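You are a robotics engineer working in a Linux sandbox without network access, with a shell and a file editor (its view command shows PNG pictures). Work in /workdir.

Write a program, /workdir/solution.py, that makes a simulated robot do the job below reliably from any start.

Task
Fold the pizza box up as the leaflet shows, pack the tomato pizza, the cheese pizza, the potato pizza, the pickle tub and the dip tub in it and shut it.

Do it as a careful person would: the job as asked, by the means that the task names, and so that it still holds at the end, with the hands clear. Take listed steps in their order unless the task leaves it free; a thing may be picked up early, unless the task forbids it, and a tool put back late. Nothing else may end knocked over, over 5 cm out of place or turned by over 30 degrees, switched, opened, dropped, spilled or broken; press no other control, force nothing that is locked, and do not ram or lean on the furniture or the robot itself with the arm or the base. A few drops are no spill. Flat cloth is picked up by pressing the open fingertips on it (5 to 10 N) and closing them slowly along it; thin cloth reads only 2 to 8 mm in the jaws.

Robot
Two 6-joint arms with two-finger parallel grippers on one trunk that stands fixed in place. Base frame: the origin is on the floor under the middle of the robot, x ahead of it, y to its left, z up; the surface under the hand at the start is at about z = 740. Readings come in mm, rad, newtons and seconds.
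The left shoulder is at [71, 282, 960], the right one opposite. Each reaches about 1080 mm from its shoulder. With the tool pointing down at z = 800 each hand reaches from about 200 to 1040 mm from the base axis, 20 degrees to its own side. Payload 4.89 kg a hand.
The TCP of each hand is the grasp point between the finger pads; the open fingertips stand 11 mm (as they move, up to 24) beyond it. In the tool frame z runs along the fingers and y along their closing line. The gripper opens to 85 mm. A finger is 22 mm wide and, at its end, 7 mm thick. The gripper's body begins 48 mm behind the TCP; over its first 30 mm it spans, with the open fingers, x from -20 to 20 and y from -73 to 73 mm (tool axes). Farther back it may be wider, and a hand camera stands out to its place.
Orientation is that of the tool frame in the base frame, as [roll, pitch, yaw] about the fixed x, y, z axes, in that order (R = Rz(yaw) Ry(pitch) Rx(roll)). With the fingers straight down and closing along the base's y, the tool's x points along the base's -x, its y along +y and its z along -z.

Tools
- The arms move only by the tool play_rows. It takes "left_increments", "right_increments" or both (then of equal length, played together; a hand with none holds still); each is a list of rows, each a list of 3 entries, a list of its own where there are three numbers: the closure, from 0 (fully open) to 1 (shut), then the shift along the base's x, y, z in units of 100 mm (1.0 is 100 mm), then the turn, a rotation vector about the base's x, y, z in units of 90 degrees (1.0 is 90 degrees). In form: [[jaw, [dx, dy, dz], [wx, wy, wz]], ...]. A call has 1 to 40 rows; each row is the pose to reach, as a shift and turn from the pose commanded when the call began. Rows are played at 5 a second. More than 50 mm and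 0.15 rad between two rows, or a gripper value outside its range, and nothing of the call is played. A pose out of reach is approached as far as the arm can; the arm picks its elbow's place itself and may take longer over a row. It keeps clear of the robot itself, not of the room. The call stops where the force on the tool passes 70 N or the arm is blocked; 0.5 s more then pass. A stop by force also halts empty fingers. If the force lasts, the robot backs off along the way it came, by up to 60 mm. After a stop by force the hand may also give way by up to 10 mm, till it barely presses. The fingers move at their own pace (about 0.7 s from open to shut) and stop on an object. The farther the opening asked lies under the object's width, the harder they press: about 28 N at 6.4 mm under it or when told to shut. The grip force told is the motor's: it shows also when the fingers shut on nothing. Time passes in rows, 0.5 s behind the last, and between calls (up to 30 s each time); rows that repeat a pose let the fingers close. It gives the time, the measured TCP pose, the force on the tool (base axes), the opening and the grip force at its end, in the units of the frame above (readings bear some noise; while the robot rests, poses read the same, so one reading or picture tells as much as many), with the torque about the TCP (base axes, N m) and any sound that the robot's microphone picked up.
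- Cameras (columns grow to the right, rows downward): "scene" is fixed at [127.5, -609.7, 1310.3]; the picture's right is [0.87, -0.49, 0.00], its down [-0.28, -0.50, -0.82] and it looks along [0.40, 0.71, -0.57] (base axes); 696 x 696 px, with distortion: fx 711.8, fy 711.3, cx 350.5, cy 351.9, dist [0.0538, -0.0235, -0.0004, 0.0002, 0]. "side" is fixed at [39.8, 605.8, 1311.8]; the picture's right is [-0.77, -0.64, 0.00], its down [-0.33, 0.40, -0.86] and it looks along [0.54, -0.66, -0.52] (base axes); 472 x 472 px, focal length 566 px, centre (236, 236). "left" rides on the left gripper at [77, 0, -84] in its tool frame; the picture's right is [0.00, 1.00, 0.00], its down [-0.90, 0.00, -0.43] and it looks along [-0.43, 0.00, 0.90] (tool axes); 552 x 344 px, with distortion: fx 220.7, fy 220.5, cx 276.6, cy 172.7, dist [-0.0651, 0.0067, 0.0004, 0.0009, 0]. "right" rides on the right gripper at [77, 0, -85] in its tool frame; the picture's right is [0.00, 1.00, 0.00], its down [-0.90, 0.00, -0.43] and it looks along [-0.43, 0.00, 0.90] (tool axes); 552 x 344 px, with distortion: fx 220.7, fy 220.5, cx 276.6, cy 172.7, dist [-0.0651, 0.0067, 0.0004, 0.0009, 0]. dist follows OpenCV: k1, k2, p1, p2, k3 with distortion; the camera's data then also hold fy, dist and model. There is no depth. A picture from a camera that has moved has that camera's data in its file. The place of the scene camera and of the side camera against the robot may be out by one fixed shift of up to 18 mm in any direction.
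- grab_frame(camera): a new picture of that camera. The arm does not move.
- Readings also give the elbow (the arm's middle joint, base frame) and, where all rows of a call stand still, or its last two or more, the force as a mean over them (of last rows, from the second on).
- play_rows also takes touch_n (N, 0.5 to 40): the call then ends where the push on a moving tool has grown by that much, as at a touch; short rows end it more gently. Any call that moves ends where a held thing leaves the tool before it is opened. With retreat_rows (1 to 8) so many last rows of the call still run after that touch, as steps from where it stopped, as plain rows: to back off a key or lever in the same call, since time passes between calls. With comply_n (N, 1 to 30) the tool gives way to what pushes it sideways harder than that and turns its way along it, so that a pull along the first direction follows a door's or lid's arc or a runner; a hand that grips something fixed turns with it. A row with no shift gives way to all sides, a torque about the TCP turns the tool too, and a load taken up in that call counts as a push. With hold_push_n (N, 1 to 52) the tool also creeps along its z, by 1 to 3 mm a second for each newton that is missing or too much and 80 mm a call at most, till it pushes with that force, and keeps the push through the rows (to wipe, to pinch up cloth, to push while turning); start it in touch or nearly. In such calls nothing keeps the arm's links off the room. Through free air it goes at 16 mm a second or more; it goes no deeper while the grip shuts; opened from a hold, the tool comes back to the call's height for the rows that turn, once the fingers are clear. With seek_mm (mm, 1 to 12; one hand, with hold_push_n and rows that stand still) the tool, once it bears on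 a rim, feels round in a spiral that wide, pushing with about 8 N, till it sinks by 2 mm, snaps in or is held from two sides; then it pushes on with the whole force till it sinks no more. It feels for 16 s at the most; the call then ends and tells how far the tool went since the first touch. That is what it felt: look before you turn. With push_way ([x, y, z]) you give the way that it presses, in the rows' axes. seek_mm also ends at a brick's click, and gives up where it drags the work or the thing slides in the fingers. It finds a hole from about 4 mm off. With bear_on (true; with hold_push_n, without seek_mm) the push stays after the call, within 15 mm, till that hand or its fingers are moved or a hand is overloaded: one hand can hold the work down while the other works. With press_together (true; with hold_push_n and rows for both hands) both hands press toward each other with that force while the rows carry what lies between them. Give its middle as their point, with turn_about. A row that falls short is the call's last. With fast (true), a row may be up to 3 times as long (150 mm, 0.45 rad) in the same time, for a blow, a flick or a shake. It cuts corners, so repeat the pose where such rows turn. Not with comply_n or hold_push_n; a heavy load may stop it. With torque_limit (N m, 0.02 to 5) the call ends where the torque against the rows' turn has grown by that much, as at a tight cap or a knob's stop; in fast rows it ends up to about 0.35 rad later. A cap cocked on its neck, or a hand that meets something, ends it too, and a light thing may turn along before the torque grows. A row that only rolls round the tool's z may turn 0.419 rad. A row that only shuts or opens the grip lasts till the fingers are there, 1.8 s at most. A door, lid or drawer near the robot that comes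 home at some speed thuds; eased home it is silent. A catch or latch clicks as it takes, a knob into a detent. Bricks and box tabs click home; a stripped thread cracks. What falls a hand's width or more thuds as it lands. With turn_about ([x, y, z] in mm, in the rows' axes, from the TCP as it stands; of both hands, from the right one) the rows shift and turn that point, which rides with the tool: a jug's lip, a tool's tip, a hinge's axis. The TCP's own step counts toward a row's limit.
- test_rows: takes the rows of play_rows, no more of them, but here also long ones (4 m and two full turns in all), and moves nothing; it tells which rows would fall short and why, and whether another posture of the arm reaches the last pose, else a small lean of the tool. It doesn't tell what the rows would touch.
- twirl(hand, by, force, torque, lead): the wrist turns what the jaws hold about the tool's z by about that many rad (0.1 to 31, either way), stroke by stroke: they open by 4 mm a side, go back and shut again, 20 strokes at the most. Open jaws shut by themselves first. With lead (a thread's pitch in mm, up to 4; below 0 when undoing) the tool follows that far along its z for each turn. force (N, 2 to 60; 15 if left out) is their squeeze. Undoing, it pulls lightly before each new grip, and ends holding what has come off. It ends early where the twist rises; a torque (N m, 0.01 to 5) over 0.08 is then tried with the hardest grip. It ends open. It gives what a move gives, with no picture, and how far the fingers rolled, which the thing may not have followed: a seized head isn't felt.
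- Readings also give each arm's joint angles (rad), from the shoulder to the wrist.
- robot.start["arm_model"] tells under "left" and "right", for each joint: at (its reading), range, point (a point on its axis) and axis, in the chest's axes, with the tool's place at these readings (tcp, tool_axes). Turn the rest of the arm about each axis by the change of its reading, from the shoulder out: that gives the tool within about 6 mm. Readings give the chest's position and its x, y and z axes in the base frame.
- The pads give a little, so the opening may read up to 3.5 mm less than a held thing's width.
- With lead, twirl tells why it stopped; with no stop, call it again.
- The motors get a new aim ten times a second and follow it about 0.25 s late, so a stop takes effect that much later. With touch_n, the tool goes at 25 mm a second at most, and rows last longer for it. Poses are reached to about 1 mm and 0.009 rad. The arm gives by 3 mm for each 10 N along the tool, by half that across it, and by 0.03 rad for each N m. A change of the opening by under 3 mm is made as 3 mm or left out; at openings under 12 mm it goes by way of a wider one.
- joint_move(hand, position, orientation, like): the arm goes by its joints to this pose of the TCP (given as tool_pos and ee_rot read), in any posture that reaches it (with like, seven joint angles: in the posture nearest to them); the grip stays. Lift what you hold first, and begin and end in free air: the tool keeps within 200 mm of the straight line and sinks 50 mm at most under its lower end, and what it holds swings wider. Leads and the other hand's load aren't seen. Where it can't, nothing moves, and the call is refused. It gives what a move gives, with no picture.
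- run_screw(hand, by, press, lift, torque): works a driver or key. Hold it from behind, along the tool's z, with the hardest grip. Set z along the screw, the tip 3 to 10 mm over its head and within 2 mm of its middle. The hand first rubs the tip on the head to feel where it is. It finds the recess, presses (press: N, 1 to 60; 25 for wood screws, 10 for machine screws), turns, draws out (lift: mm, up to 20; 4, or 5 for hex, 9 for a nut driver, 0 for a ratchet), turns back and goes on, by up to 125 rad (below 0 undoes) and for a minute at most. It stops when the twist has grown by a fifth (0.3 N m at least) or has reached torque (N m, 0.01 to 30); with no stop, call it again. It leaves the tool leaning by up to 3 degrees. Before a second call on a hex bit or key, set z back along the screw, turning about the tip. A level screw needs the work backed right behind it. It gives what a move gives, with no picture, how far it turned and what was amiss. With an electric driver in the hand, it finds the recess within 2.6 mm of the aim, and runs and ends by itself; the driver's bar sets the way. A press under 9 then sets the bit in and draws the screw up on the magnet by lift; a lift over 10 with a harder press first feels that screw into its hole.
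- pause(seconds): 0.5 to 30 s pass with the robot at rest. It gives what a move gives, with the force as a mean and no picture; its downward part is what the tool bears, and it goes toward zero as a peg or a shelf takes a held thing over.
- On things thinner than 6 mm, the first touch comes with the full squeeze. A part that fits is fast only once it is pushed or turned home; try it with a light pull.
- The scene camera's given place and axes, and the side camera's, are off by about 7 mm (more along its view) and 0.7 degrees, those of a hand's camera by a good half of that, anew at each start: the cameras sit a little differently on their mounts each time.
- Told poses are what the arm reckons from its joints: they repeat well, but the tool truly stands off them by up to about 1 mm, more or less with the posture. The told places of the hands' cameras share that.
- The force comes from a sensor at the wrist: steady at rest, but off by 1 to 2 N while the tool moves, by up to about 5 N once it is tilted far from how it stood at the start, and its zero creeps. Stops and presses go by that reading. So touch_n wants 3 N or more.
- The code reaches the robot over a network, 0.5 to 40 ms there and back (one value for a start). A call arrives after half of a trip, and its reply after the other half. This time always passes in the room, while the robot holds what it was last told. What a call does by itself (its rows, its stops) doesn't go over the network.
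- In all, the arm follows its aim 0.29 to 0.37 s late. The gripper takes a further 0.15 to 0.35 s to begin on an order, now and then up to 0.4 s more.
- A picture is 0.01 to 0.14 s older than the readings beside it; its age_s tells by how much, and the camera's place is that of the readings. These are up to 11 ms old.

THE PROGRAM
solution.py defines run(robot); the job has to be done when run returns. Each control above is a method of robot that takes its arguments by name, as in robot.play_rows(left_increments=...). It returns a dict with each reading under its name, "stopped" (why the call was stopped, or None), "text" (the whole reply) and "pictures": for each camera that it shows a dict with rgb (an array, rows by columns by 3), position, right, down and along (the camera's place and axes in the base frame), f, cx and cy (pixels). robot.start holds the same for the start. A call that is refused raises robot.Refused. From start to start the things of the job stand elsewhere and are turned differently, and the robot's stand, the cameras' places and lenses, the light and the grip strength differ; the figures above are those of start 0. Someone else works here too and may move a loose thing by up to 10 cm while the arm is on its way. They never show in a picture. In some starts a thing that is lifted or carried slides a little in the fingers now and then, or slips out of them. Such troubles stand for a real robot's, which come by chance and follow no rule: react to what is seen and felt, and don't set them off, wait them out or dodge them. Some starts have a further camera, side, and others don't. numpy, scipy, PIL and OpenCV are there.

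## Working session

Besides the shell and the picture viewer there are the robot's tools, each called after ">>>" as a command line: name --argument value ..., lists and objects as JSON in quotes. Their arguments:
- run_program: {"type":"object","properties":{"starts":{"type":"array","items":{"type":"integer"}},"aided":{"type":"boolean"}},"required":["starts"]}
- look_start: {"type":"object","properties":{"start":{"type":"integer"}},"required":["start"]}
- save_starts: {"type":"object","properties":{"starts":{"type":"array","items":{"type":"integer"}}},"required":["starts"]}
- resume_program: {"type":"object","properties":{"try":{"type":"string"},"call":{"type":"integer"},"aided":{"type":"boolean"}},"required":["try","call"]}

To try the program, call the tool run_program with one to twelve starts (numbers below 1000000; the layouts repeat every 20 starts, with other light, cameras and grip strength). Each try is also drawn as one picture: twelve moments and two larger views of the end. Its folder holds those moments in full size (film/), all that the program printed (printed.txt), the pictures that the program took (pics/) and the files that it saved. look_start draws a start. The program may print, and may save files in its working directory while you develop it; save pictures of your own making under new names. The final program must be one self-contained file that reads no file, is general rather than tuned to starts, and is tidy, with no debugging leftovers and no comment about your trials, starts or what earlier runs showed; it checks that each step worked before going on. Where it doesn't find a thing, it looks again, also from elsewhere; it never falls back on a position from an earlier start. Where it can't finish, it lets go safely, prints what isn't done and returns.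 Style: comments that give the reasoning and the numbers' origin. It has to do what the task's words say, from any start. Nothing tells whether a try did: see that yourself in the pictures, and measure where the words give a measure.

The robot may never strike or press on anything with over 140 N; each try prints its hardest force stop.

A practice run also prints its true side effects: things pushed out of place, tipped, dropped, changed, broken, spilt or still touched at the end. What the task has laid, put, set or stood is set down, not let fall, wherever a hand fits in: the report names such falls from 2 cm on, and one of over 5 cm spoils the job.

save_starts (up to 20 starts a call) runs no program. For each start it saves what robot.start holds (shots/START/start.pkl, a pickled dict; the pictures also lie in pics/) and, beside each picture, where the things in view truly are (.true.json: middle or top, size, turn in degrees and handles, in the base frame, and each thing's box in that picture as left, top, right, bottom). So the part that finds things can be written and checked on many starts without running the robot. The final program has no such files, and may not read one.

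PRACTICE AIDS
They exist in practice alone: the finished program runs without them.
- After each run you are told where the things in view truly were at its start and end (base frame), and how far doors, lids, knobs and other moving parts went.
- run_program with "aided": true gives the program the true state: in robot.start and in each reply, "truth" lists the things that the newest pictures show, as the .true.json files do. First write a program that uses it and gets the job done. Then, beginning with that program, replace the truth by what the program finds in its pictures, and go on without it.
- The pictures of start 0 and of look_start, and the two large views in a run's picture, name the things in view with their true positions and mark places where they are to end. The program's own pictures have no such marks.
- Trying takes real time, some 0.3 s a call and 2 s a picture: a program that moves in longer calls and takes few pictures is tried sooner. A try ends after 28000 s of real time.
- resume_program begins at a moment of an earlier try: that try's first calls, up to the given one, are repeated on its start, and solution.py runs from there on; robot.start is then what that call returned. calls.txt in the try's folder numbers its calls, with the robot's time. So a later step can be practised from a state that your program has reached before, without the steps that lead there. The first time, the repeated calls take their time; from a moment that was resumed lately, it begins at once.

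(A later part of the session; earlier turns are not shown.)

```bash
cd /workdir && cat src/e_job.py src/f_tray.py src/z_debug.py
```

```text
# ------------------------------------------------------------------ the job

DOWN = tool_axes(-Z, -X)  # fingers down, camera on the robot's side


def side_of(hand):
    return 1 if hand == "left" else -1


def other(hand):
    return HANDS[1 - HANDS.index(hand)]


class Hands:
    """What both hands do again and again: look, hold the box, let go."""

    def __init__(self, robot):
        self.robot, self.arms = robot, Arms(robot)
        self.mounts = {hand: np.zeros(6) for hand in HANDS}
        self.box, self.folds = None, {}
        self.front = self.lid = self.holder = None
        self.hold_push, self.hold_zero, self.clamped = 0.0, np.zeros(3), False

    def view(self, hand):
        return View(self.robot.grab_frame(camera=hand)["pictures"][hand], hand, self.mounts[hand])

    def end(self, hand):
        """The sign of box y at this hand's end of the box."""
        return 1 if hand == self.lid else -1

    def tip(self, hand):
        return self.box.local(self.arms.tip(hand))

    def force(self, hand):
        return self.arms.force(hand) @ self.box.axes

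    def find_blank(self):
        """Search the table from above; if the blank is not there, from two other places."""
        for x, y in ((430, 190), (560, 190), (430, 380)):
            self.arms.move({h: [(np.array([x, side_of(h) * y, TABLE + 330]), DOWN, 85.0)] for h in HANDS})
            views = [self.view(hand) for hand in HANDS]
            # It is 550 mm long, so it lies roughly along the table's edge, either way round.
            fits = []
            for yaw in (0, 180):
                box = search_box(views, Box(x + 50, 0, yaw), {}, 260, 48, 20)
                fits.append(Fit(views, search_box(views, box, {}, 24, 5, 8), {}, mounts=True))
            fit = max(fits, key=Fit.support)
            count, share = fit.support()
            if count > 120 and share > 0.7:
                self.box = fit.box
                self.front, self.lid = HANDS[::-1] if fit.box.mirror else HANDS
                return views
        raise Trouble("the blank was not found")

    def survey(self):
        """Find the blank, then calibrate both cameras on it.

        Seen with the tool turned a quarter either way, a camera's shift on its mount moves the
        blank in opposite ways, which tells it apart from the blank's own place.
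        """
        views = self.find_blank()
        for camera, x, inset, z in ((1, 0, 0, 220), (0, 30, 10, 140), (-1, 0, -45, 200)):
            self.arms.move({hand: [self.box.pose(
                (x, 95 + self.end(hand) * (175 - inset), z),
                camera=camera * self.end(hand) * Y if camera else X, opening=85.0)] for hand in HANDS})
            views += [self.view(hand) for hand in HANDS]
        fit = Fit(views, self.box, {}, mounts=True)
        if fit.support()[1] < 0.75:
            raise Trouble("the pictures of the blank do not agree")
        self.box, self.mounts = fit.box, fit.mounts

    def raised(self, hand, height):
        """The waypoint straight above the hand at which its fingertips are at least that high."""
        p, R, opening = self.arms.aim[hand]
        return (p + Z * max(0.0, TABLE + height - p[2] - R[2, 2] * reach(opening)),)

    def see(self, views, guesses=({},), free=None, **options):
        """Place the box in the pictures; of several guesses at its creases, keep the best."""
        box = self.box
        for _ in range(2):
            fit = max((Fit(views, box, {**self.folds, **guess}, free, **options) for guess in guesses),
                      key=Fit.score)
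            count, share = fit.support()
            if count >= 35 and share > 0.6:
                self.box, self.folds = fit.box, fit.folds
                return fit
            # Someone may have moved it by up to 100 mm.
            box = search_box(views, self.box, {**self.folds, **guesses[0]}, 110, 20, 10)
        raise Trouble("the box was not recognised")

    def look(self, hand, spots, guesses=({},), free=None, **options):
        """Look down on the box from a spot (box frame); if that fails, also from the next one."""
        views = []
        for spot in spots:
            self.arms.go(hand, self.raised(hand, spot[2] - 90), self.box.pose(spot, opening=85.0))
            self.arms.sync(hand)
            views.append(self.view(hand))
            try:
                return self.see(views, guesses, free, **options)
            except Trouble:
                continue
        raise Trouble("the box was not recognised")

    def withdraw(self, hand, height=200):
        """Up and back to the hand's own end of the box, out of the other hand's way."""
        self.arms.go(hand, self.raised(hand, 100),
                     self.box.pose((0, 60 + self.end(hand) * 270, height)))

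    def hold(self, hand, y=20, tilt=30, push=45):
        """Press the base onto the table with shut fingers, leaning away from the other hand."""
        if self.holder == hand:
            return
        if self.holder:
            was = self.holder
            self.release()
            self.withdraw(was)
        t = self.end(hand)
        along = np.array([0, -t * sind(tilt), -cosd(tilt)])
        self.arms.go(hand, self.raised(hand, 110), self.box.pose((0, t * y, 100), along),
                     self.box.pose((0, t * y, 8), along))
        self.holder, self.hold_push, self.hold_zero = hand, push, self.force(hand)
        self.bear([SAME] * 6)
        if (self.force(hand) - self.hold_zero)[2] < 0.6 * push or abs(self.tip(hand)[2] - 6) > 6:
            raise Trouble("the base is not held")

    def bear(self, path):
        self.arms.go(self.holder, *path, step=3, hold_push_n=self.hold_push, bear_on=True,
                     push_way=[0, 0, -1])

    def brace(self, force):
        """Let the holder push the base sideways against a load to come.

        The arm is far softer (0.35 mm a newton) than the table's grip on the card, so without
        this the table would carry all of the load, and the card would creep.
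        """
        for _ in range(2):
            lacking = (force + self.force(self.holder) - self.hold_zero) * [1, 1, 0]
            if np.linalg.norm(lacking) < 3:
                return
            self.bear([(self.arms.aim[self.holder][0] + self.box.axes @ lacking * 0.35,), SAME])

    def release(self):
        if self.holder:
            self.brace(np.zeros(3))  # a braced finger would drag the box as it lifts
            hand, self.holder = self.holder, None
            self.arms.go(hand, (self.arms.aim[hand][0] + 40 * Z,))
            self.arms.sync(hand)

    def let_go(self):
        """After trouble: open on any card, back off along the fingers, and rise."""
        self.holder, self.clamped = None, False
        for hand in (self.lid or "right", self.front or "left"):
            try:
                self.arms.sync(hand)
                p, R, opening = self.arms.aim[hand]
                if 1.5 < self.arms.opening(hand) < 15:
                    self.arms.go(hand, (p, R, 30.0), SAME)
                self.arms.go(hand, (p - 45 * R[:, 2],))
                self.arms.go(hand, self.raised(hand, 230))
                self.arms.sync(hand)
                if self.box:
                    self.withdraw(hand, 280)
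            except Trouble as trouble:
                print(f"The {hand} hand did not get clear: {trouble}.")

    def until(self, what, done, act, tries=4):
        """Act till the check says done; after trouble, let go and look anew."""
        for attempt in range(tries + 1):
            try:
                if done():
                    return
                if attempt < tries:
                    act(attempt)
            except Trouble as trouble:
                print(f"While trying to {what}: {trouble}.")
                self.let_go()
        raise Trouble(f"could not {what}")


# ------------------------------------------------------------------ leaflet steps 2 to 5: the tray

FINGER = 11.0  # half a finger's width; this narrow side is stiff, the finger's back gives way
FINGER_BACK = 13.0  # half the thickness of the shut fingers, 6 mm from their tips
WALL = SIDE_EDGE - SIDE_HINGE
INNER_WALL = INNER_HINGE - FRONT_EDGE
SIDES = [("side", s) for s in (NEAR, FAR)]
EARS = [("ear", s, t) for s in (NEAR, FAR) for t in (-1, 1)]
CHAIN = ("front", "top", "inner")
INNER_BEND = 35  # what raising the front wall's free edge off the table does to the inner crease


def rest_angle(bent):
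    """A crease yields from 10 degrees on, and keeps a good half of the rest."""
    return 0.56 * (bent - 10)


def chain_edge(front, knee):
    """The inner wall's free edge.

    Of the two creases at the knee, the inner one first gives as far as it has been bent before;
    then the top one, which bears the greater moment, yields till the strip lies on the ears.
    """
    top = np.interp(knee, [0, 10 + INNER_BEND, 88 + INNER_BEND], [0, 10, 88])
    edge = np.array([0, FRONT_HINGE, CARD / 2])
    for length, slope in ((FRONT_HINGE - TOP_HINGE, front), (TOP_HINGE - INNER_HINGE, front + top),
                          (INNER_WALL, front + knee)):
        edge = edge + length * np.array([0, -cosd(slope), sind(slope)])
    return edge


class Tray(Hands):
    def ramp(self, edge, out, slope, lean, depth, camera=X, half=FINGER):
        """The pose of shut fingers that push a panel from below or behind.

        The panel points `out` and rises by `slope`; the fingers lean outward by `lean`.  While
        the panel is flatter than the fingers its edge rests on them, `depth` above their tips;
        after that their tips bear on the panel, `depth` below its edge.
        """
        up, inward = out * sind(lean) + Z * cosd(lean), Z * sind(lean) - out * cosd(lean)
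        panel, underside = out * cosd(slope) + Z * sind(slope), out * sind(slope) - Z * cosd(slope)
        tips = edge + underside * CARD / 2 - depth * (up if slope + lean < 90 else panel)
        return self.box.pose(tips - half * inward, -up, camera)

    def look_tray(self, hand, guesses=({},), free=None):
        t = self.end(hand)
        bent = {name: 8 for name in SIDES + EARS if self.folds.get(name) and self.folds[name] < 75}
        bent.update({name: 6 for name in SIDES if self.folds.get(name)})
        return self.look(hand, [(-10, 20 + t * 170, 230), (20, 20 + t * 230, 280)], guesses,
                         {**bent, **(free or {})})

    def start_fold(self, hand, hinge, out, length, push, angle, camera=X):
        """Raise a panel that lies flat on the table; no finger fits under it.

        The finger's side presses on the cut edge and carries it up by friction along its arc.
        The crease needs 6 N at the edge and card grips with 0.48, hence about 20 N of push; the
        wall would buckle at 26 N.  Returns how far out the edge was felt, against the model.
        """
        arms = self.arms

        def pose(r, z):
            return self.box.pose(hinge + out * (r + FINGER) + Z * z, camera=camera)

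        def where():
            tip = self.tip(hand) - hinge
            return tip @ out - FINGER, tip[2]

        self.brace(10 * out)
        # Come down over the card, so that the finger cannot land on food that lies close by.
        arms.go(hand, self.raised(hand, 100), pose(length - 14, 100), pose(length - 14, 30))
        arms.go(hand, pose(length - 14, 8), pose(length + 6, 7), pose(length + 6, 4), step=15)
        arms.go(hand, pose(length + 6, -5), step=1.5, touch_n=4)
        table = where()[1]
        arms.go(hand, pose(length + 6, table + 0.8), pose(length + 4, table + 0.8))
        zero = self.force(hand)
        if arms.go(hand, pose(length - 8, table + 0.8), step=1.2, touch_n=4) != "touch":
            raise Trouble("the card's edge was not felt")
        edge = where()[0]
        # The arm gives 0.4 mm a newton, and rises a little when it pulls toward the robot.
        r, z = edge - 0.4 * push, table - 0.3 - 0.08 * push * (self.box.axes @ out)[0]
        arms.go(hand, pose(edge + 1, table), pose(r, z), SAME)
        for _ in range(2):
            load, gap = self.force(hand) - zero, where()[1] - table
            # All 3 mm of the edge must be covered, yet the table's friction must not eat the push.
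            dz = -gap - 0.4 if gap > 0.25 and load[2] < 1.5 else 0.0
            if load[2] > 3 and table > -3:
                dz = (load[2] - 2) / 3
            dr = 0.3 * (load @ out - push) if abs(load @ out - push) > 0.14 * push else 0.0
            if not dz and not dr:
                break
            r, z = r + np.clip(dr, -2, 2), z + dz
            arms.go(hand, pose(r, z), SAME)
        radius = r - edge + length
        arms.go(hand, *[pose(edge - length + radius * cosd(a), table + radius * sind(a))
                        for a in np.linspace(0, angle, angle // 10 + 1)[1:]])
        caught = (self.force(hand) - zero) @ out > 3
        arms.go(hand, pose(length + 6, 0.8 * angle), step=15)
        self.brace(2 * out)
        return edge - length if caught else None

    def fold_side(self, hand, s):
        """Bend a side wall to about 150 degrees and hold it there: it then rests upright."""
        name, t, out = ("side", s), self.end(hand), s * X
        ears = [("ear", s, end) for end in (-1, 1)]

        def done():
            self.hold(other(hand))
            # Pressed onto the flat end walls by the overbend, the ears are left splayed outward.
            guesses = [{name: a, **{ear: splay for ear in ears}}
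                       for a, splay in ((0, 0), (25, 0), (55, 0), (78, -10), (91, -35))]
            self.look_tray(hand, guesses, {name: 10, **{ear: 15 for ear in ears}})
            return self.folds[name] > 86

        def arc(a, shift=0.0):
            # Work in line with the holder while the finger is low, then pass beside its gripper.
            y = t * np.interp(a, [34, 58], [-12, 52])
            edge = np.array([s * (SIDE_HINGE + shift + WALL * cosd(a)), y, CARD / 2 + WALL * sind(a)])
            return self.ramp(edge, out, a, np.interp(a, [25, 75], [25, 0]), 10)

        def act(attempt):
            start, felt = self.folds[name], 0.0
            if start < 17:
                start = rest_angle(58)
                felt = self.start_fold(hand, np.array([s * SIDE_HINGE, -t * 12, 0]), out, WALL,
                                       20 + min(attempt, 2), 58)
                if felt is None:
                    return
            else:
                self.arms.go(hand, (arc(start, 10)[0] + 70 * Z, arc(start)[1], 0.0))
            # The arm gives under the load, so 164 degrees are asked to get 148.
            angles = np.linspace(start, 164, int((164 - start) / 8) + 2)
            self.arms.go(hand, (arc(start, felt + 10)[0] + 25 * Z, arc(start)[1]), arc(start, felt + 10),
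                         *[arc(a, felt) for a in angles], step=20)
            self.arms.pause(7)
            self.arms.go(hand, *[arc(a, felt) for a in range(146, 75, -14)],
                         self.box.pose((s * 125, t * 70, 90)), step=30)

        self.until("fold a side wall", done, act, tries=5)

    def fold_ear(self, hand, s):
        """Sweep an ear round to 170 degrees, low down, where the side wall is stiffest."""
        t = self.end(hand)
        name, swept = ("ear", s, t), False

        def done():
            # An ear that is in stands before card, and so shows no outline against the table.
            self.hold(other(hand), y=self.hold_place(other(hand)), tilt=27, push=self.hold_force(hand))
            fit = self.look_tray(hand, [{name: a} for a in (45, -45, -20, 15)], {name: 10})
            if swept and (fit.support(name)[0] < 8 or self.folds[name] > 30):
                self.folds[name] = 88
            return self.folds[name] == 88

        def behind(a, z=13):
            ear, outer = np.array([-s * sind(a), t * cosd(a), 0]), np.array([s * cosd(a), t * sind(a), 0])
            clear = CARD / 2 + FINGER * abs(outer[0]) + FINGER_BACK * abs(outer[1])
            return self.box.pose(np.array([s * SIDE_HINGE, t * EAR_HINGE, z]) + 38 * ear + clear * outer)

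        def act(_):
            nonlocal swept
            start = min(self.folds[name], 30) - 22
            self.arms.go(hand, behind(start, 85))
            self.arms.go(hand, behind(start, 20), *[behind(a) for a in np.linspace(start + 12, 170, 15)],
                         *[SAME] * 5, behind(140), behind(110), behind(110, 40), behind(110, 90), step=25)
            swept = True

        self.until("fold an ear", done, act, tries=3)

    def hold_place(self, hand):
        """The lid hand holds far enough back to leave room for rolling the front wall over."""
        return 30 if hand == self.lid else 15

    def hold_force(self, worker):
        return 50 if worker == self.front else 45

    def chain_pose(self, front, knee, radius, give=0.0, off=0.0):
        """Shut fingers on the back of the inner wall, `radius` from the knee.

        give is added for what the arm yields, off holds them that far outside.
        """
        slope = front + knee
        lean = np.interp(slope, [30, 70], [12, 0])
        edge = chain_edge(front, knee) + give * np.array([0, sind(slope), cosd(slope)]) - off * Y
        depth = INNER_WALL - radius
        if slope > 180:  # the wall points downward, and the fingertips' outer edge bears on it
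            return self.ramp(edge, -Y, slope, 0, depth + 2 * FINGER, -Y, -FINGER)
        depth = min(depth, edge[2] - 2.5 - 2 * FINGER * sind(lean))  # 1 mm over the table
        return self.ramp(edge, -Y, slope, lean, depth, -Y)

    def roll_front(self, front, knee):
        """From the angles at which they rest, bring the front wall to 90 and the knee to 128 degrees.

        Of the two creases at the knee, the one that has been bent more is the softer and takes
        all further bending.  That has to be the top one, or the tabs end too high.
        """
        hand, arms, pose = self.front, self.arms, self.chain_pose

        def rise(front, top, radius):
            # The fingers creep toward the edge; sliding the other way, they would bend the knee.
            entry = pose(front, knee, radius, off=14)
            arms.go(hand, (entry[0] + 25 * Z, entry[1], 0.0), entry, *[
                pose(front + u * (top - front), knee + np.interp(u, [0, 0.3, 1], [0, 19, 14]), radius + 4 * u)
                for u in np.linspace(0, 1, 11)], step=20)

        if front < 22:
            # The edge is still too low for the fingers to reach far in behind it.
            rise(front, 66, 36)
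            front = rest_angle(66)
            arms.go(hand, pose(45, knee + 10, 40), pose(front, knee, 40, off=14), step=20)
        if knee < 60:
            # Close to the knee (10 N, under which the arm gives 4 mm) the top crease bears far more.
            rise(front, 88, 14)
            arms.go(hand, *[pose(90, k, 18, np.interp(k - knee, [16, 34], [1, 4]))
                            for k in np.linspace(knee + 16, 90, 10)], SAME, SAME, pose(90, 90, 18))
            knee = 76
        else:
            rise(front, 88, 38)
        arms.go(hand, *[pose(90, k, np.interp(k, [110, 128], [43, 47]))
                        for k in np.linspace(knee + 14, 128, 7)], step=8)

    def tuck_front(self, standing):
        """Push the inner wall in low down, then drag it down so that its tabs find the slots.

        Over the last 20 degrees the tabs scrape on the base.  They bind unless the fingers slide
        up the wall meanwhile and so take the load off them.
        """
        def corner(y, z, lean=10):
            return self.box.pose(np.array([0, y + FINGER * cosd(lean), z - FINGER * sind(lean)]),
                                 np.array([0, -sind(lean), -cosd(lean)]), -Y)

        hand, arms = self.front, self.arms
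        if standing:
            arms.go(hand, corner(-60, 85, 3), corner(-60, 30, 3))
        self.brace(14 * Y)
        arms.go(hand, corner(-61, 29, 3), corner(-60, 20, 7), corner(-62, 14), corner(-66, 11.5), step=8)
        # The wall's face ends at y = -83; 10 mm more is 24 N.  Beyond 34 N the box would slide.
        if not arms.go(hand, corner(-70, 11.5), corner(-82, 18), corner(-93, 23), step=4, touch_n=34):
            arms.go(hand, corner(-93, 9), SAME, step=5)
        arms.go(hand, corner(-76, 11), corner(-68, 20), self.box.pose((0, -62, 75), camera=-Y), step=20)
        self.brace(np.zeros(3))

    def fold_front(self):
        """Raise the front wall, roll the inner wall over the ears and press its tabs home."""
        hand, arms = self.front, self.arms
        shapes, heard = [(0, 0, 0), (0, 8, 16), (28, 8, 16), (45, 25, 20), (43, 50, 50)], arms.clicks

        def done():
            self.hold(self.lid, y=self.hold_place(self.lid), tilt=27, push=self.hold_force(hand))
            self.look_tray(hand, [dict(zip(CHAIN, shape)) for shape in shapes], {"front": 8, "top": 5})
            return self.folds["front"] > 80 and arms.clicks >= heard + 2

        def act(attempt):
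            nonlocal heard
            front, knee = self.folds["front"], self.folds["top"] + self.folds["inner"]
            arms.go(hand, self.box.pose((0, -175, 160), camera=-Y))
            if 2 * front + knee < 14:
                felt = self.start_fold(hand, TOP_HINGE * Y, -Y, TOP_HINGE - FRONT_EDGE,
                                       14 + 2 * min(attempt, 2), 54, -Y)
                if felt is None:
                    return
                self.box = self.box.at(self.box.place - np.clip(felt, -3, 3) * self.box.axes[:, 1])
                front, knee = 0, 22
            if front < 80:
                heard = arms.clicks
                self.roll_front(front, knee)
                shapes[:] = [(43, 50, 50), (90, 90, 90)]  # sprung open again, or standing
            self.tuck_front(front >= 80)
            self.seat_tabs()

        self.until("lock the front wall", done, act, tries=6)
        self.folds.update(dict.fromkeys([*CHAIN, *SIDES], 90))

    def seat_tabs(self):
        """25 N on the wall's top clicks both tabs into their slots."""
        hand, arms = self.front, self.arms
        arms.go(hand, *[self.box.pose((0, -80, z), camera=-Y) for z in (75, 58)])
        arms.go(hand, *[SAME] * 8, hold_push_n=25, push_way=[0, 0, -1])
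        arms.go(hand, (arms.aim[hand][0] + 35 * Z,))
        arms.sync(hand)

    def fold_sides(self):
        # The far wall is near the edge of the arms' reach, so the nearer arm folds the walls.
        spot = self.box.world((-SIDE_EDGE, 0, 0))
        self.worker = "left" if spot[1] > 0 else "right"
        if self.holder != other(self.worker):
            self.withdraw(self.worker)
        for s in (FAR, NEAR):
            self.fold_side(self.worker, s)

    def fold_ears(self):
        for hand in (self.worker, other(self.worker)):
            for s in (NEAR, FAR):
                self.fold_ear(hand, s)

# ---- development harness (never part of the final program)
import json,pickle,time,base64,traceback
np.set_printoptions(precision=1,suppress=True,linewidth=200)
class Spy:
    def __init__(s,r,n): s.r=r; s.n=n; s.Refused=r.Refused; s.start=r.start; s.T={}; s.t=r.start['t']; s.log=open('log.txt','w',buffering=1)
    def __getattr__(s,k):
        f=getattr(s.r,k)
        def g(**kw):
            out=f(**kw); s.n+=1; s.t=out.get('t',s.t)
            if k=='grab_frame': s.T={t['name'].replace('pizza box ',''):t for t in out.get('truth',[])}
            return out
        return g
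def short(n): return n if isinstance(n,str) else n[0][0]+{1:'N',-1:'F'}[n[1]]+({1:'b',-1:'f'}[n[2]] if len(n)>2 else '')
def truename(n,mirror):
    if isinstance(n,str): return {'front':'front wall','top':'wall top','inner':'inner wall','back':'back wall','lid':'lid','flap':'lid flap'}.get(n)
    lr='right' if (n[1]>0)!=mirror else 'left'
    return lr+' '+('side' if n[0]=='side' else 'lid wing' if n[0]=='wing' else ('back' if n[2]>0 else 'front')+' ear')
def draw(fit):
    out=[]
    for rim,m in zip(fit.rims,fit.misses):
        im=rim.view.rgb.astype(np.uint8).copy()
        for p,f,h,e in zip(rim.pixels,rim.found,rim.hidden,m):
            cv2.circle(im,tuple(int(v) for v in np.round(p)),1,(0,255,0) if f and abs(e)<1.5 else (0,0,255) if h else (255,0,0),-1)
        out.append(im)
    return np.hstack(out)[...,::-1]
FINE={}
def harness(robot,cls,steps,state=None):
    spy=Spy(robot,0); j=cls(spy); L=lambda *a: print(spy.n,'%.0f'%spy.t,*a,file=spy.log)
    if state:
        d=pickle.loads(base64.b64decode(state)); spy.n=d.pop('n'); j.arms.aim=d.pop('aim'); j.arms.clicks=d.pop('clicks'); pl=d.pop('box'); j.__dict__.update(d); j.box=Box(*pl[0],mirror=pl[1])
    mv=j.arms.move
    def move(paths,**kw):
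        import sys
        fr=sys._getframe(1); names=[]
        while fr and len(names)<2:
            if fr.f_code.co_name not in ('go','bear','act','done','<lambda>'): names.append(fr.f_code.co_name)
            elif fr.f_code.co_name in ('act','done') and not names: names.append(fr.f_code.co_qualname.split('.')[1])
            fr=fr.f_back
        n=FINE.get(names[0]); m=max(map(len,paths.values()))
        if n and m>n and 'touch_n' not in kw and 'hold_push_n' not in kw:
            for a in range(0,m,n): one({h:list(p[a:a+n]) or [SAME] for h,p in paths.items()},names,kw); peek()
            return None
        res=one(paths,names,kw)
        if n and 'touch_n' not in kw and m>2: peek()
        return res
    def peek():
        T={}
        for c in ('left','right','scene'):
            spy.grab_frame(camera=c); T.update(spy.T)
        ang=[]
        for n in PANELS:
            if n=='base' or n[0]=='tab': continue
            t=T.get(truename(n,j.box.mirror),{}).get('now')
            if t is not None and abs(t)>1: ang.append('%s=%.0f'%(short(n),t))
        tb=T.get('pizza box'); L('      true',' '.join(ang),np.r_[j.box.local(tb['centre'])[:2],wrap(tb['yaw']-j.box.place[2])] if tb else '')
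    j.peek=peek
    def one(paths,names,kw):
        res='!'
        try: res=mv(paths,**kw); return res
        finally:
            r=j.arms.reply; ex=[l[:200] for l in r['text'].split('\n') if l.startswith(('heard','stopped in','left hand','right hand')) and 'as much' not in l]
            L(' ',names[0],*['%s %s F%s w%.1f/%.1f'%(h[0],j.tip(h),j.force(h),r[h+'_width'],r[h+'_grip_force']) for h in paths if j.box],'hold %s'%(j.force(j.holder)-j.hold_zero) if j.holder and j.holder not in paths else '',res or '',*ex)
    j.arms.move=move
    def wrap_see(see):
        def f(views,*a,**kw):
            try: fit=see(views,*a,**kw)
            except Trouble: L('SEE failed'); raise
            T=spy.T; tb=T.get('pizza box'); s=''
            if tb: s='err %s'%np.r_[fit.box.place[:2]-tb['centre'][:2],wrap(fit.box.place[2]-tb['yaw'])]
            ang=[]
            for n in PANELS:
                if n=='base' or n[0]=='tab': continue
                t=T.get(truename(n,fit.box.mirror),{}).get('now'); e=fit.folds.get(n,0)
                if abs(e)>1 or t is not None and abs(t)>1: ang.append('%s=%.0f/%s'%(short(n),e,'?' if t is None else '%.0f'%t))
            L('SEE',fit.box.place,s,'n=%d %.2f'%fit.support(),' '.join(ang)); cv2.imwrite('see_%03d.png'%spy.n,draw(fit)); return fit
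        return f
    j.see=wrap_see(j.see); j.L=L; j.spy=spy
    try:
        for name in steps:
            if j.box:
                d={k:v for k,v in j.__dict__.items() if k not in ('robot','arms','see','L','spy','peek')}; d.update(n=spy.n,aim=j.arms.aim,clicks=j.arms.clicks,box=(j.box.place,j.box.mirror))
                open('state_%s.txt'%name,'w').write(str(spy.n)+'\n'+base64.b64encode(pickle.dumps(d)).decode())
            L('STEP',name); getattr(j,name)()
        d={k:v for k,v in j.__dict__.items() if k not in ('robot','arms','see','L','spy','peek')}; d.update(n=spy.n,aim=j.arms.aim,clicks=j.arms.clicks,box=(j.box.place,j.box.mirror))
        open('state_end.txt','w').write(str(spy.n)+'\n'+base64.b64encode(pickle.dumps(d)).decode())
        print('ALL DONE',spy.n,'calls')
    except Trouble as e: print('FAILED in',name,e); L('FAILED',e)
    return j
```

```bash
cd /workdir && cat src/b_vision.py; cat build.sh fresh.sh resume.sh lg.sh; cat dev/steps3.py dev/steps4.py
```

```text
# ------------------------------------------------------------------ seeing the box

class View:
    """A hand camera's picture.  mount corrects the told camera: a shift and a turn in its axes."""

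    def __init__(self, picture, hand, mount):
        self.hand, self.mount = hand, mount
        self.rgb = np.asarray(picture["rgb"], np.float32)[..., :3]
        self.told = np.array(picture["position"], float)
        told_axes = np.array([picture[k] for k in ("right", "down", "along")], float).T
        self.told_axes = Rotation.from_matrix(told_axes).as_matrix()
        self.focal = np.array([picture["f"], picture.get("fy", picture["f"])], float)
        self.centre = np.array([picture["cx"], picture["cy"]], float)
        self.lens = np.array(picture.get("dist", [0] * 5), float)
        # Table, floor and gripper all stay near or under the picture's upper middle brightness;
        # the black gripper is below 0.42 of it.
        self.black = 0.42 * np.percentile(self.rgb[..., 1], 70)

    def camera(self, mount=None):
        mount = self.mount if mount is None else mount
        tilt = Rotation.from_rotvec(np.radians(mount[3:])).as_matrix()
        return self.told + self.told_axes @ mount[:3], self.told_axes @ tilt

    def project(self, points, mount=None):
        position, axes = self.camera(mount)
        p = (points - position) @ axes
        depth = np.maximum(p[..., 2], 1.0)
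        # The lens model only holds within the picture (1.7 focal lengths to a corner).
        x, y = (np.clip(p[..., k] / depth, -1.9, 1.9) for k in (0, 1))
        k1, k2, p1, p2, k3 = self.lens
        r = x * x + y * y
        gain = 1 + r * (k1 + r * (k2 + r * k3))
        bent = np.stack([x * gain + 2 * p1 * x * y + p2 * (r + 2 * x * x),
                         y * gain + 2 * p2 * x * y + p1 * (r + 2 * y * y)], -1)
        return self.centre + self.focal * bent

    def onto(self, pixels, height):
        """Where the rays through the pixels reach that height."""
        K = np.array([[self.focal[0], 0, self.centre[0]], [0, self.focal[1], self.centre[1]], Z])
        flat = cv2.undistortPoints(np.reshape(pixels, (-1, 1, 2)).astype(float), K, self.lens)[:, 0]
        position, axes = self.camera()
        rays = np.c_[flat, np.ones(len(flat))] @ axes.T
        return position + rays * ((height - position[2]) / np.minimum(rays[:, 2], -0.05))[:, None]

    def colour(self, pixels):
        """Colours at an n x m x 2 array of pixels; black outside the picture."""
        pixels = pixels.astype(np.float32)
        return cv2.remap(self.rgb, pixels[..., 0], pixels[..., 1], cv2.INTER_LINEAR)

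    def shows(self, pixels, margin):
        size = np.array(self.rgb.shape[1::-1])
        return np.all((pixels >= margin) & (pixels <= size - 1 - margin), axis=-1)


def tan_level(rgb):
    """Green over blue: about 0.3 higher on card than on the grey table, in light and in shade."""
    return np.log((rgb[..., 1] + 6) / (rgb[..., 2] + 6))


class Outline:
    """The points of the model's rims that lie on its outline in a view, with outward normals."""

    def __init__(self, view, box, folds, ignore=()):
        self.view = view
        eye = box.local(view.camera()[0])
        cover = np.zeros(2 * np.array(view.rgb.shape[:2]), np.uint8)
        names, flats, pixels, normals = [], [], [], []
        for name, (R, t) in panel_frames(folds).items():
            corners, points, ways = RIMS[name]
            # Cut edges look dark, so the outline is that of the face turned to the camera.
            face = Z * (CARD if (eye - t) @ R[:, 2] > CARD / 2 else 0)
            rim, ahead, hull = (view.project(box.world((p + face) @ R.T + t))
                                for p in (points, points + ways, np.r_[corners, points]))
            cv2.fillConvexPoly(cover, cv2.convexHull(np.int32(16 * hull + 4)), 1, shift=3)
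            if name not in ignore:
                normal = unit((ahead - rim) @ [[0, 1], [-1, 0]] + 1e-9)
                outward = np.sign(np.sum(normal * (rim - hull.mean(0)), 1))
                names += [name] * len(points)
                flats.append(points + face)
                pixels.append(rim)
                normals.append(normal * outward[:, None])
        flats, pixels, normals = map(np.concatenate, (flats, pixels, normals))
        keep = view.shows(pixels, 8)
        for step, covered in ((-3, 1), (1.2, 0), (3, 0), (6, 0)):
            column, row = np.int32(2 * (pixels + step * normals) + 1).T
            keep &= cover[row.clip(0, len(cover) - 1), column.clip(0, cover.shape[1] - 1)] == covered
        self.panel = np.array([list(PANELS).index(name) for name in names])[keep]
        self.flats, self.pixels, self.normals = flats[keep], pixels[keep], normals[keep]

    def points(self, frames):
        R, t = (np.array(part)[self.panel] for part in zip(*frames.values()))
        return np.einsum("nij,nj->ni", R, self.flats) + t

    def find_edges(self, radius):
        """Search along each normal for the step from card to anything else but the gripper."""
        view, count = self.view, len(self.pixels)
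        self.found, self.hidden = np.zeros(count, bool), np.zeros(count, bool)
        self.edges = self.pixels
        if not count:
            return
        steps = np.arange(-radius - 4, radius + 4.1, 0.5)
        line = self.pixels[:, None] + steps[:, None] * self.normals[:, None]
        across = self.normals[:, None, ::-1] * [1, -1]
        rgb = np.mean([view.colour(line + k * across) for k in (-1, 0, 1)], 0)
        # The two sides of a step are judged 1.5 to 4 pixels from it, beyond the lens's blur.
        bands = np.lib.stride_tricks.sliding_window_view(rgb, 6, axis=1).mean(-1)
        inner, outer = bands[:, :-11], bands[:, 11:]
        clear = (outer[..., 1] > view.black) & (inner[..., 0] > 0.6 * view.black)
        contrast = np.where(clear, tan_level(inner) - tan_level(outer), 0)
        best = np.argmax(contrast * (1 - 0.3 * np.abs(steps[8:-8]) / radius), 1)
        rows = np.arange(count)
        # The share of card in each pixel, summed across the step, gives its place within a pixel.
        grey = (outer[rows, best, 1] + 6) / (outer[rows, best, 2] + 6)
        window = rgb[rows[:, None], best[:, None] + np.arange(17)] + 6
        tan = window[..., 1] - grey[:, None] * window[..., 2]
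        share = np.clip(tan / np.maximum(tan[:, :5].mean(1), 1)[:, None], 0, 1)
        offset = steps[best + 2] - 0.1 + 0.5 * share[:, 2:15].sum(1)
        self.edges = self.pixels + offset[:, None] * self.normals
        self.found = contrast[rows, best] > 0.09
        self.hidden = ~clear[:, len(clear[0]) // 2]


def search_box(views, box, folds, span, swing, step, ignore=()):
    """The box's place, within `span` mm and `swing` degrees, where card best fills the outline.

    Each outline point gives a pair of probes, one `step` inside and one outside of it.
    """
    shifts = np.arange(-span, span + 1e-6, step / 2)
    turns = np.arange(-swing, swing + 1e-6, step / 5)  # moves the farthest corner by about a step
    grid = np.stack(np.meshgrid(shifts, shifts, [0.0], indexing="ij"), -1).reshape(-1, 3)
    score = np.zeros((len(turns), len(grid)))
    for view in views:
        rim = Outline(view, box, folds, ignore)
        every = max(1, len(rim.pixels) // 70)
        points = box.world(rim.points(panel_frames(folds)))[::every]
        if len(points) < 10:
            continue
        ways = unit(view.onto((rim.pixels + rim.normals)[::every], points[:, 2]) - points)
        smooth = cv2.GaussianBlur(view.rgb, (0, 0), 1.5)
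        level = np.where(smooth[..., 0] > 0.8 * view.black, tan_level(smooth), np.nan)
        for k, angle in enumerate(turns):
            inside, outside = (
                cv2.remap(level, view.project(
                    (points + side * step * ways - box.origin) @ turn(Z, angle).T
                    + box.origin + grid[:, None]).astype(np.float32), None,
                    cv2.INTER_NEAREST, borderValue=np.nan) for side in (-1, 1))
            score[k] += np.nansum(np.clip(inside - outside, -0.2, 0.2), 1)
    k, cell = np.unravel_index(np.argmax(score), score.shape)
    return box.at(box.place + [*grid[cell, :2], turns[k]])


class Fit:
    """Fit the box's place, some crease angles and, if asked, the cameras' mounts to outlines.

    free maps each crease to be measured to how far (degrees) it may be from its value in folds.
    """

    def __init__(self, views, box, folds, free=None, ignore=(), mounts=False, loose=(20, 20, 8),
                 radii=(9, 6, 4, 3, 2.5)):
        free = free or {}
        hands = sorted({view.hand for view in views}) if mounts else []
        start = np.r_[box.place, [folds.get(name, 0.0) for name in free], np.zeros(6 * len(hands))]
        # The task gives the hand cameras' errors as about 4 mm (more along the view), 0.4 degrees.
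        spread = np.r_[loose, list(free.values()), [4, 4, 8, 0.4, 0.4, 0.4] * len(hands)]
        told = {view.hand: view.mount for view in views}

        def unpack(v):
            fixes = dict(zip(hands, v[3 + len(free):].reshape(-1, 6)))
            return box.at(v[:3]), {**folds, **dict(zip(free, v[3:]))}, {**told, **fixes}

        def misses(v):
            there, angles, fixes = unpack(v)
            frames = panel_frames(angles)
            return [np.sum(rim.normals * (rim.view.project(
                there.world(rim.points(frames)), fixes[rim.view.hand]) - rim.edges), 1)
                for rim in rims]

        def cost(v):
            seen = np.concatenate([m[rim.found] for m, rim in zip(misses(v), rims)])
            # Cauchy weights: a false edge (food, the other arm) counts for next to nothing.
            seen = np.sign(seen) * scale * np.sqrt(np.log1p((seen / scale) ** 2))
            return np.r_[seen, 2 * (v - start) / spread]

        v = start
        for radius in radii:
            self.box, self.folds, self.mounts = unpack(v)
            for view in views:
                view.mount = self.mounts[view.hand]
            rims = [Outline(view, self.box, self.folds, ignore) for view in views]
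            for rim in rims:
                rim.find_edges(radius)
            scale = radius / 4
            result = least_squares(cost, v, x_scale=spread, max_nfev=12, ftol=1e-4)
            v = result.x
        self.box, self.folds, self.mounts = unpack(v)
        self.rims, self.misses = rims, misses(v)
        self.on = np.concatenate([rim.found & (np.abs(m) < 1.5) for m, rim in zip(self.misses, rims)])
        self.open = self.on | ~np.concatenate([rim.hidden for rim in rims])
        self.panel = np.concatenate([rim.panel for rim in rims])
        self.doubt = dict(zip(["x", "y", "yaw", *free], 2 * np.sqrt(np.diag(
            np.linalg.inv(result.jac.T @ result.jac)))))

    def support(self, *names):
        """How many outline points (of these panels) lie on an edge, and their share of those in sight."""
        own = np.isin(self.panel, [list(PANELS).index(name) for name in names or PANELS])
        on = int(np.sum(self.on & own))
        return on, on / max(1, np.sum(self.open & own))

    def score(self):
        return 2 * np.sum(self.on) - np.sum(self.open)

#!/bin/bash
# usage: build.sh [extra files appended for development]
cd /workdir; cat src/[a-y]_*.py "$@" > solution.py; python -m py_compile solution.py && wc -l solution.py
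#!/bin/bash
cd /workdir; echo "def run(robot): harness(robot,$1,'$2'.split(','))" > dev/r_fresh.py
./build.sh src/z_debug.py dev/r_fresh.py
#!/bin/bash
# usage: resume.sh RUNDIR STATE CLASS step,step   -> builds solution.py, prints the call number
cd /workdir; f=runs/$1/state_$2.txt
echo -e "FINE.update(${5:-dict()})
def run(robot): harness(robot,$3,'$4'.split(','),'$(sed -n 2p $f)')" > dev/r_resume.py
./build.sh src/z_debug.py dev/r_resume.py; echo call $(sed -n 1p $f)
#!/bin/bash
# lg.sh RUN FROMPATTERN NLINES : compact log
sed -n "/$2/,\$p" /workdir/runs/$1/log.txt | grep -v "${4:-ZZZ}" | head -${3:-30} | sed 's/ e[NF][bf]=[-0-9/?]*//g; s/ s[NF]=[-0-9/?]*//g; s/w0.0\/[0-9.]*//; s/  */ /g; s/\[ /[/g' | cut -c1-190
def jaw(p,w): return (p[0],p[1],1-w/85)
def lidax(lam): return np.array([0,cosd(lam),sind(lam)]),np.array([0,-sind(lam),cosd(lam)])
BH=np.array([0,91.7,1.5])
def seat(s):
    b,bx,h=s.b,s.bx,s.A
    P=lambda z: bx.pose((0,-80,z),cam=(0,-1,0))
    b.go(h,P(60)); b.go(h,*[(None,)]*8,hold_push_n=25,push_way=[0,0,-1]); s.rep('seat',h,'right'); s.release(h)
def clamp(s,also):
    b,bx,h=s.b,s.bx,s.A
    P=lambda z,w: jaw(bx.pose((0,-88.2,z)),w)
    b.path({h:[P(90,45),P(20,45)],**also}); b.go(h,P(20,0),(None,),(None,)); print(b.last[h+'_width'])
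def lidup(s):
    b,bx,h=s.b,s.bx,s.B
    def P(a,back=0):
        lean=np.interp(a,[19,60],[35,15]); u,n=lidax(90-lean)
        if a+lean<90: tip=BH+262.3*lidax(a)[0]-30*u-15.5*n
        else: tip=BH+232*lidax(a)[0]-6*u-14.5*n
        return bx.pose(tip+back*Y,-u)
    def tilt(t):
        Rx=rot(X,t); E=np.array([0,-93.1,0]); return bx.pose(E+Rx@(np.array([0,-88.2,20])-E)+Z*t/8,Rx@-Z)
    clamp(s,{h:[bx.pose((0,260,150)),P(19,45)]})
    b.go(s.A,*[tilt(t) for t in (3,6,9,12)]); s.rep('tilted',s.A,'scene')
    b.go(h,P(17),step=15)
    b.path({s.A:[tilt(t) for t in (9,6,3,0)],h:[P(a) for a in (17,18,19,20)]}); s.rep('flat',h,'scene')
    b.go(h,*[P(a) for a in range(28,101,8)],*[(None,)]*10); s.rep('lid100',h,'scene',s.A)
    b.go(h,*[P(a) for a in range(92,35,-8)]); s.rep('lidrest',h,'scene',s.A)
    b.go(h,P(36,40),(P(36,40)[0]+Z*110,))
def wing(s,sx,low=37,lam=58,top=114):
    b,bx,h=s.b,s.bx,s.B; e,n=lidax(lam)
    def P(t,w,up=0,l=lam):
        d=sx*cosd(t)*X+sind(t)*n; dl=sx*cosd(t)*X+sind(t)*lidax(l)[1]
        return jaw(bx.pose(BH+sx*82*X+30*dl+188*lidax(l)[0]+up*lidax(l)[0],-e,sx*d),w)
    b.go(h,P(0,80,100,low),P(0,80,0,low),step=35); s.rep('at wing',h,h)
    b.go(h,P(0,70,0,(low+lam)/2),P(0,50),P(0,0),(None,),(None,)); print(b.last[h+'_width'])
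    if b.last[h+'_width']<.3: raise Stop('no wing')
    b.go(h,*[P(t,0) for t in range(8,top+1,8)],P(top,0),*[(None,)]*20); s.rep('wing',h,h,s.A)
    rest=.6*(top-10)
    b.go(h,*[P(t,0) for t in np.linspace(top,rest,8)[1:]]); b.go(h,P(rest,25),(None,),P(rest,25,0,low+5),P(rest,25,70,low+5)); s.rep('wing rest',h,h,s.A)
def flap(s,low=37,lam=30,top=112):
    b,bx,h=s.b,s.bx,s.B
    def P(l,t,w,up=0,lead=0):
        d=lidax(l+t)[0]
        return jaw(bx.pose(BH+221.3*lidax(l)[0]+(19+up)*d,-lidax(l+t+lead)[0]),w)
    b.go(h,P(low,0,80,55,15),P(low,0,80,0,15),step=35); s.rep('at flap',h,h)
    b.go(h,P(low,0,0,0,15),(None,),(None,)); print(b.last[h+'_width'])
    if b.last[h+'_width']<.3: raise Stop('no flap')
    b.go(h,*[P(low+(lam-low)*u,top*u,0) for u in np.linspace(.2,1,12)],*[(None,)]*8); s.rep('flap',h,h,s.A)
    rest=.56*(top-10)
    b.go(h,*[P(lam+(low-lam)*u,top+(rest-top)*u,0) for u in np.linspace(0,1,7)[1:]])
    b.go(h,P(low,rest,40),(None,),(None,),P(low,rest,40,60)); s.rep('flap rest',h,h,s.A,'scene')
def pliers(s,sx,low=31,lam=55,hold=1.5,a=22):
    b,bx,h=s.b,s.bx,s.B
    def P(f,w,x1=-a,l=lam,tl=lam,deep=192):
        """f: closing line's angle from the lid's plane; x1: where the rear finger's edge bears"""
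        e,n=lidax(l); et,nt=lidax(tl); c=sx*cosd(f)*X+sind(f)*nt; d=sx*sind(f)*X-cosd(f)*nt
        return jaw(bx.pose(BH+sx*(82+x1)*X+deep*e-1.5*n+c*w/2+11*d,-et,sx*d,w),w)
    def A(wg,r=33,lead=0):
        E=lambda wg: np.array([r*cosd(wg)+1.5*sind(wg)+a,r*sind(wg)-1.5*cosd(wg)+1.5])
        v=E(wg); give=np.interp(wg,[68,95,110,140],[0,3,3,2])
        p=P(np.degrees(np.arctan2(v[1],v[0])),np.hypot(*v),-a-give); return jaw(p,np.hypot(*E(wg+lead)))
    b.go(h,P(35,66,0,low+5,45,265),P(35,66,0,low-3,45,250),P(35,66,-5,low-3,45),step=35)
    b.go(h,P(35,64,-a,low,45),P(36,60,-a,(low+lam)/2,50),P(38,54),step=20); s.rep('up',h,h)
    for K in ((62,70,78,86,93),(100,108,116),(124,132,140)):
        b.go(h,*[A(w,lead=5) for w in K]); s.rep('arc %d'%K[-1],h,h,s.A)
    b.go(h,P(90,18,-a-8),jaw(P(90,6,-a-8),0),(None,),(None,)); print(b.last[h+'_width']); s.r.pause(seconds=hold); s.rep('shut',h,s.A)
    b.go(h,P(90,40,-25),P(75,55),P(55,60),P(45,66),P(45,70,-15,low,45),P(45,70,-5,low,45,290),step=25); s.rep('rest',h,h,s.A)
SLOT={'tomato pizza':(0,48,0),'cheese pizza':(-43,3,90),'potato pizza':(43,3,90),'pickle tub':(-34,-51,0),'dip tub':(33,-51,0)}
def park(s,h):
    sg=1 if h=='left' else -1; p=s.b.p[h]
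    return [(np.array([p[0],p[1],max(p[2],1000)]),),(np.array([520,sg*380,1020.]),axes(-Z,-X),0)]
def pack(s,name,c):
    b,bx=s.b,s.bx; d=58 if 'pizza' in name else 44; x,y,f=SLOT[name]
    h='left' if c[1]>bx.c[1]-60 else 'right'; o='right' if h=='left' else 'left'
    cam=(1,0,0) if f else (0,-1,0); grip=9 if d>50 else 12
    R=axes(-Z,-X); G=lambda z,w=85: (np.array([c[0],c[1],740+z+reach(d)]),R,1-w/85)
    b.path({h:[(b.p[h]*[1,1,0]+Z*max(1000,b.p[h][2]),),G(240),G(120)],o:park(s,o)}); s.rep('over',h,h)
    b.go(h,G(grip),step=30); b.go(h,G(grip,d-5)); print(name,b.last[h+'_width'],b.last[h+'_grip_force']); F0=b.F(h)
    P=lambda z,w=d-5: jaw(bx.pose((x,y,z),cam=cam,w=d),w)
    b.go(h,G(220,d-5),P(220),P(70)); s.rep('above',h,h); print(b.F(h)-F0)
    b.go(h,P(grip+10),step=25); b.go(h,P(grip+2.5),step=3); s.rep('down',h)
    b.go(h,P(grip+2.5,d+6),(None,),(None,),P(90,d+6),step=25); s.rep('left it',h,h)
def swinglid(s,top=62):
    b,bx,A,h=s.b,s.bx,s.A,s.B
    def P(lam,back=0):
        lean=np.interp(lam,[36,70,125,150],[35,20,20,30]); u,n=lidax(90-lean)
        be=min(lam,90); H=BH+49*lidax(be)[0]; e,m=lidax(lam)
        edge=H+172.8*e-1.5*m-30*u if lam+lean<90 else H+np.interp(lam,[70,90],[143,112])*e-1.5*m
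        return bx.pose(edge-11*n+back*Y,-u,(0,1,0))
    C=lambda z,w: jaw(bx.pose((0,-88.2,z)),w)
    b.go(h,(b.p[h]*[1,1,0]+Z*1020,),bx.pose((0,340,260)))
    b.path({A:[C(130,30),C(80,30)],h:[(P(33,30)[0]+Z*90,P(33)[1]),(P(33,30)[0]+Z*40,P(33)[1])]})
    b.path({A:[C(30,30),C(30,0),(None,),(None,)],h:[P(33,25)]},step=20); print(b.last[A+'_width'])
    b.go(h,*[P(a) for a in range(33,91,8)],P(90),*[P(a) for a in (96,102,108,114,120)],step=30); s.rep('120',h,A)
    b.go(A,C(30,30)); b.go(A,C(62,30),jaw(bx.pose((0,-170,75)),0),bx.pose((0,-200,150),cam=(0,-1,0)),step=30)
    b.go(h,*[P(a) for a in np.linspace(120,90+top,7)[1:]]); s.rep('top',h,A,h)
def tuck(s,t0=28,f0=55,r=19):
    b,bx,A,B=s.b,s.bx,s.A,s.B
    def P(th,f,lean,off=0):
        d,m=lidax(180-th+f); u,n=lidax(90+lean)
        return bx.pose(BH+49*Z+172.8*lidax(180-th)[0]+r*d-(1.5+off)*m+11*n,-u,(0,-1,0))
    b.go(A,P(t0,f0,15,30),P(t0,f0,15,8),P(t0-1,f0+8,15),step=20); s.rep('on flap',A,A,B)
    S=lambda y,z: bx.pose((0,y+11,z),cam=(0,1,0))
    b.go(B,(b.p[B]+Z*15+bx.B@Y*20,),S(120,90),S(120,25),step=30); s.rep('behind',B,A,B)
    b.go(B,S(93.2,25),step=6); s.rep('stop',B,A)
    b.go(A,*[P(th,f,l) for th,f,l in ((25.5,72,14),(24,81,12),(22,90,10),(20,98,8),(18,104,7),(17,108,6))],step=8); s.rep('flap in',A,A,B); print(s.F(B))
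    b.go(A,*[P(th,92+th,6) for th in (14,11,8.5)],step=5); s.rep('flap down',A,A,B); print(s.F(B))
    p=b.p[A]; b.go(A,(p-bx.B@Y*10,),(p-bx.B@Y*25+Z*5,),step=5); s.rep('let go',A,A,B)
    T=lambda z: bx.pose((0,-62,z),cam=(0,-1,0))
    b.go(A,(p-bx.B@Y*25+Z*45,),T(100),T(80),step=25); b.go(A,T(50),*[(None,)]*15,step=6); s.rep('pressed',A,A,B)
    b.go(A,T(130)); s.rep('A off',A,A,B)
    b.go(B,S(110,25),S(120,130),step=15); s.r.pause(seconds=10); s.rep('B off',B,A,B,'side')
```

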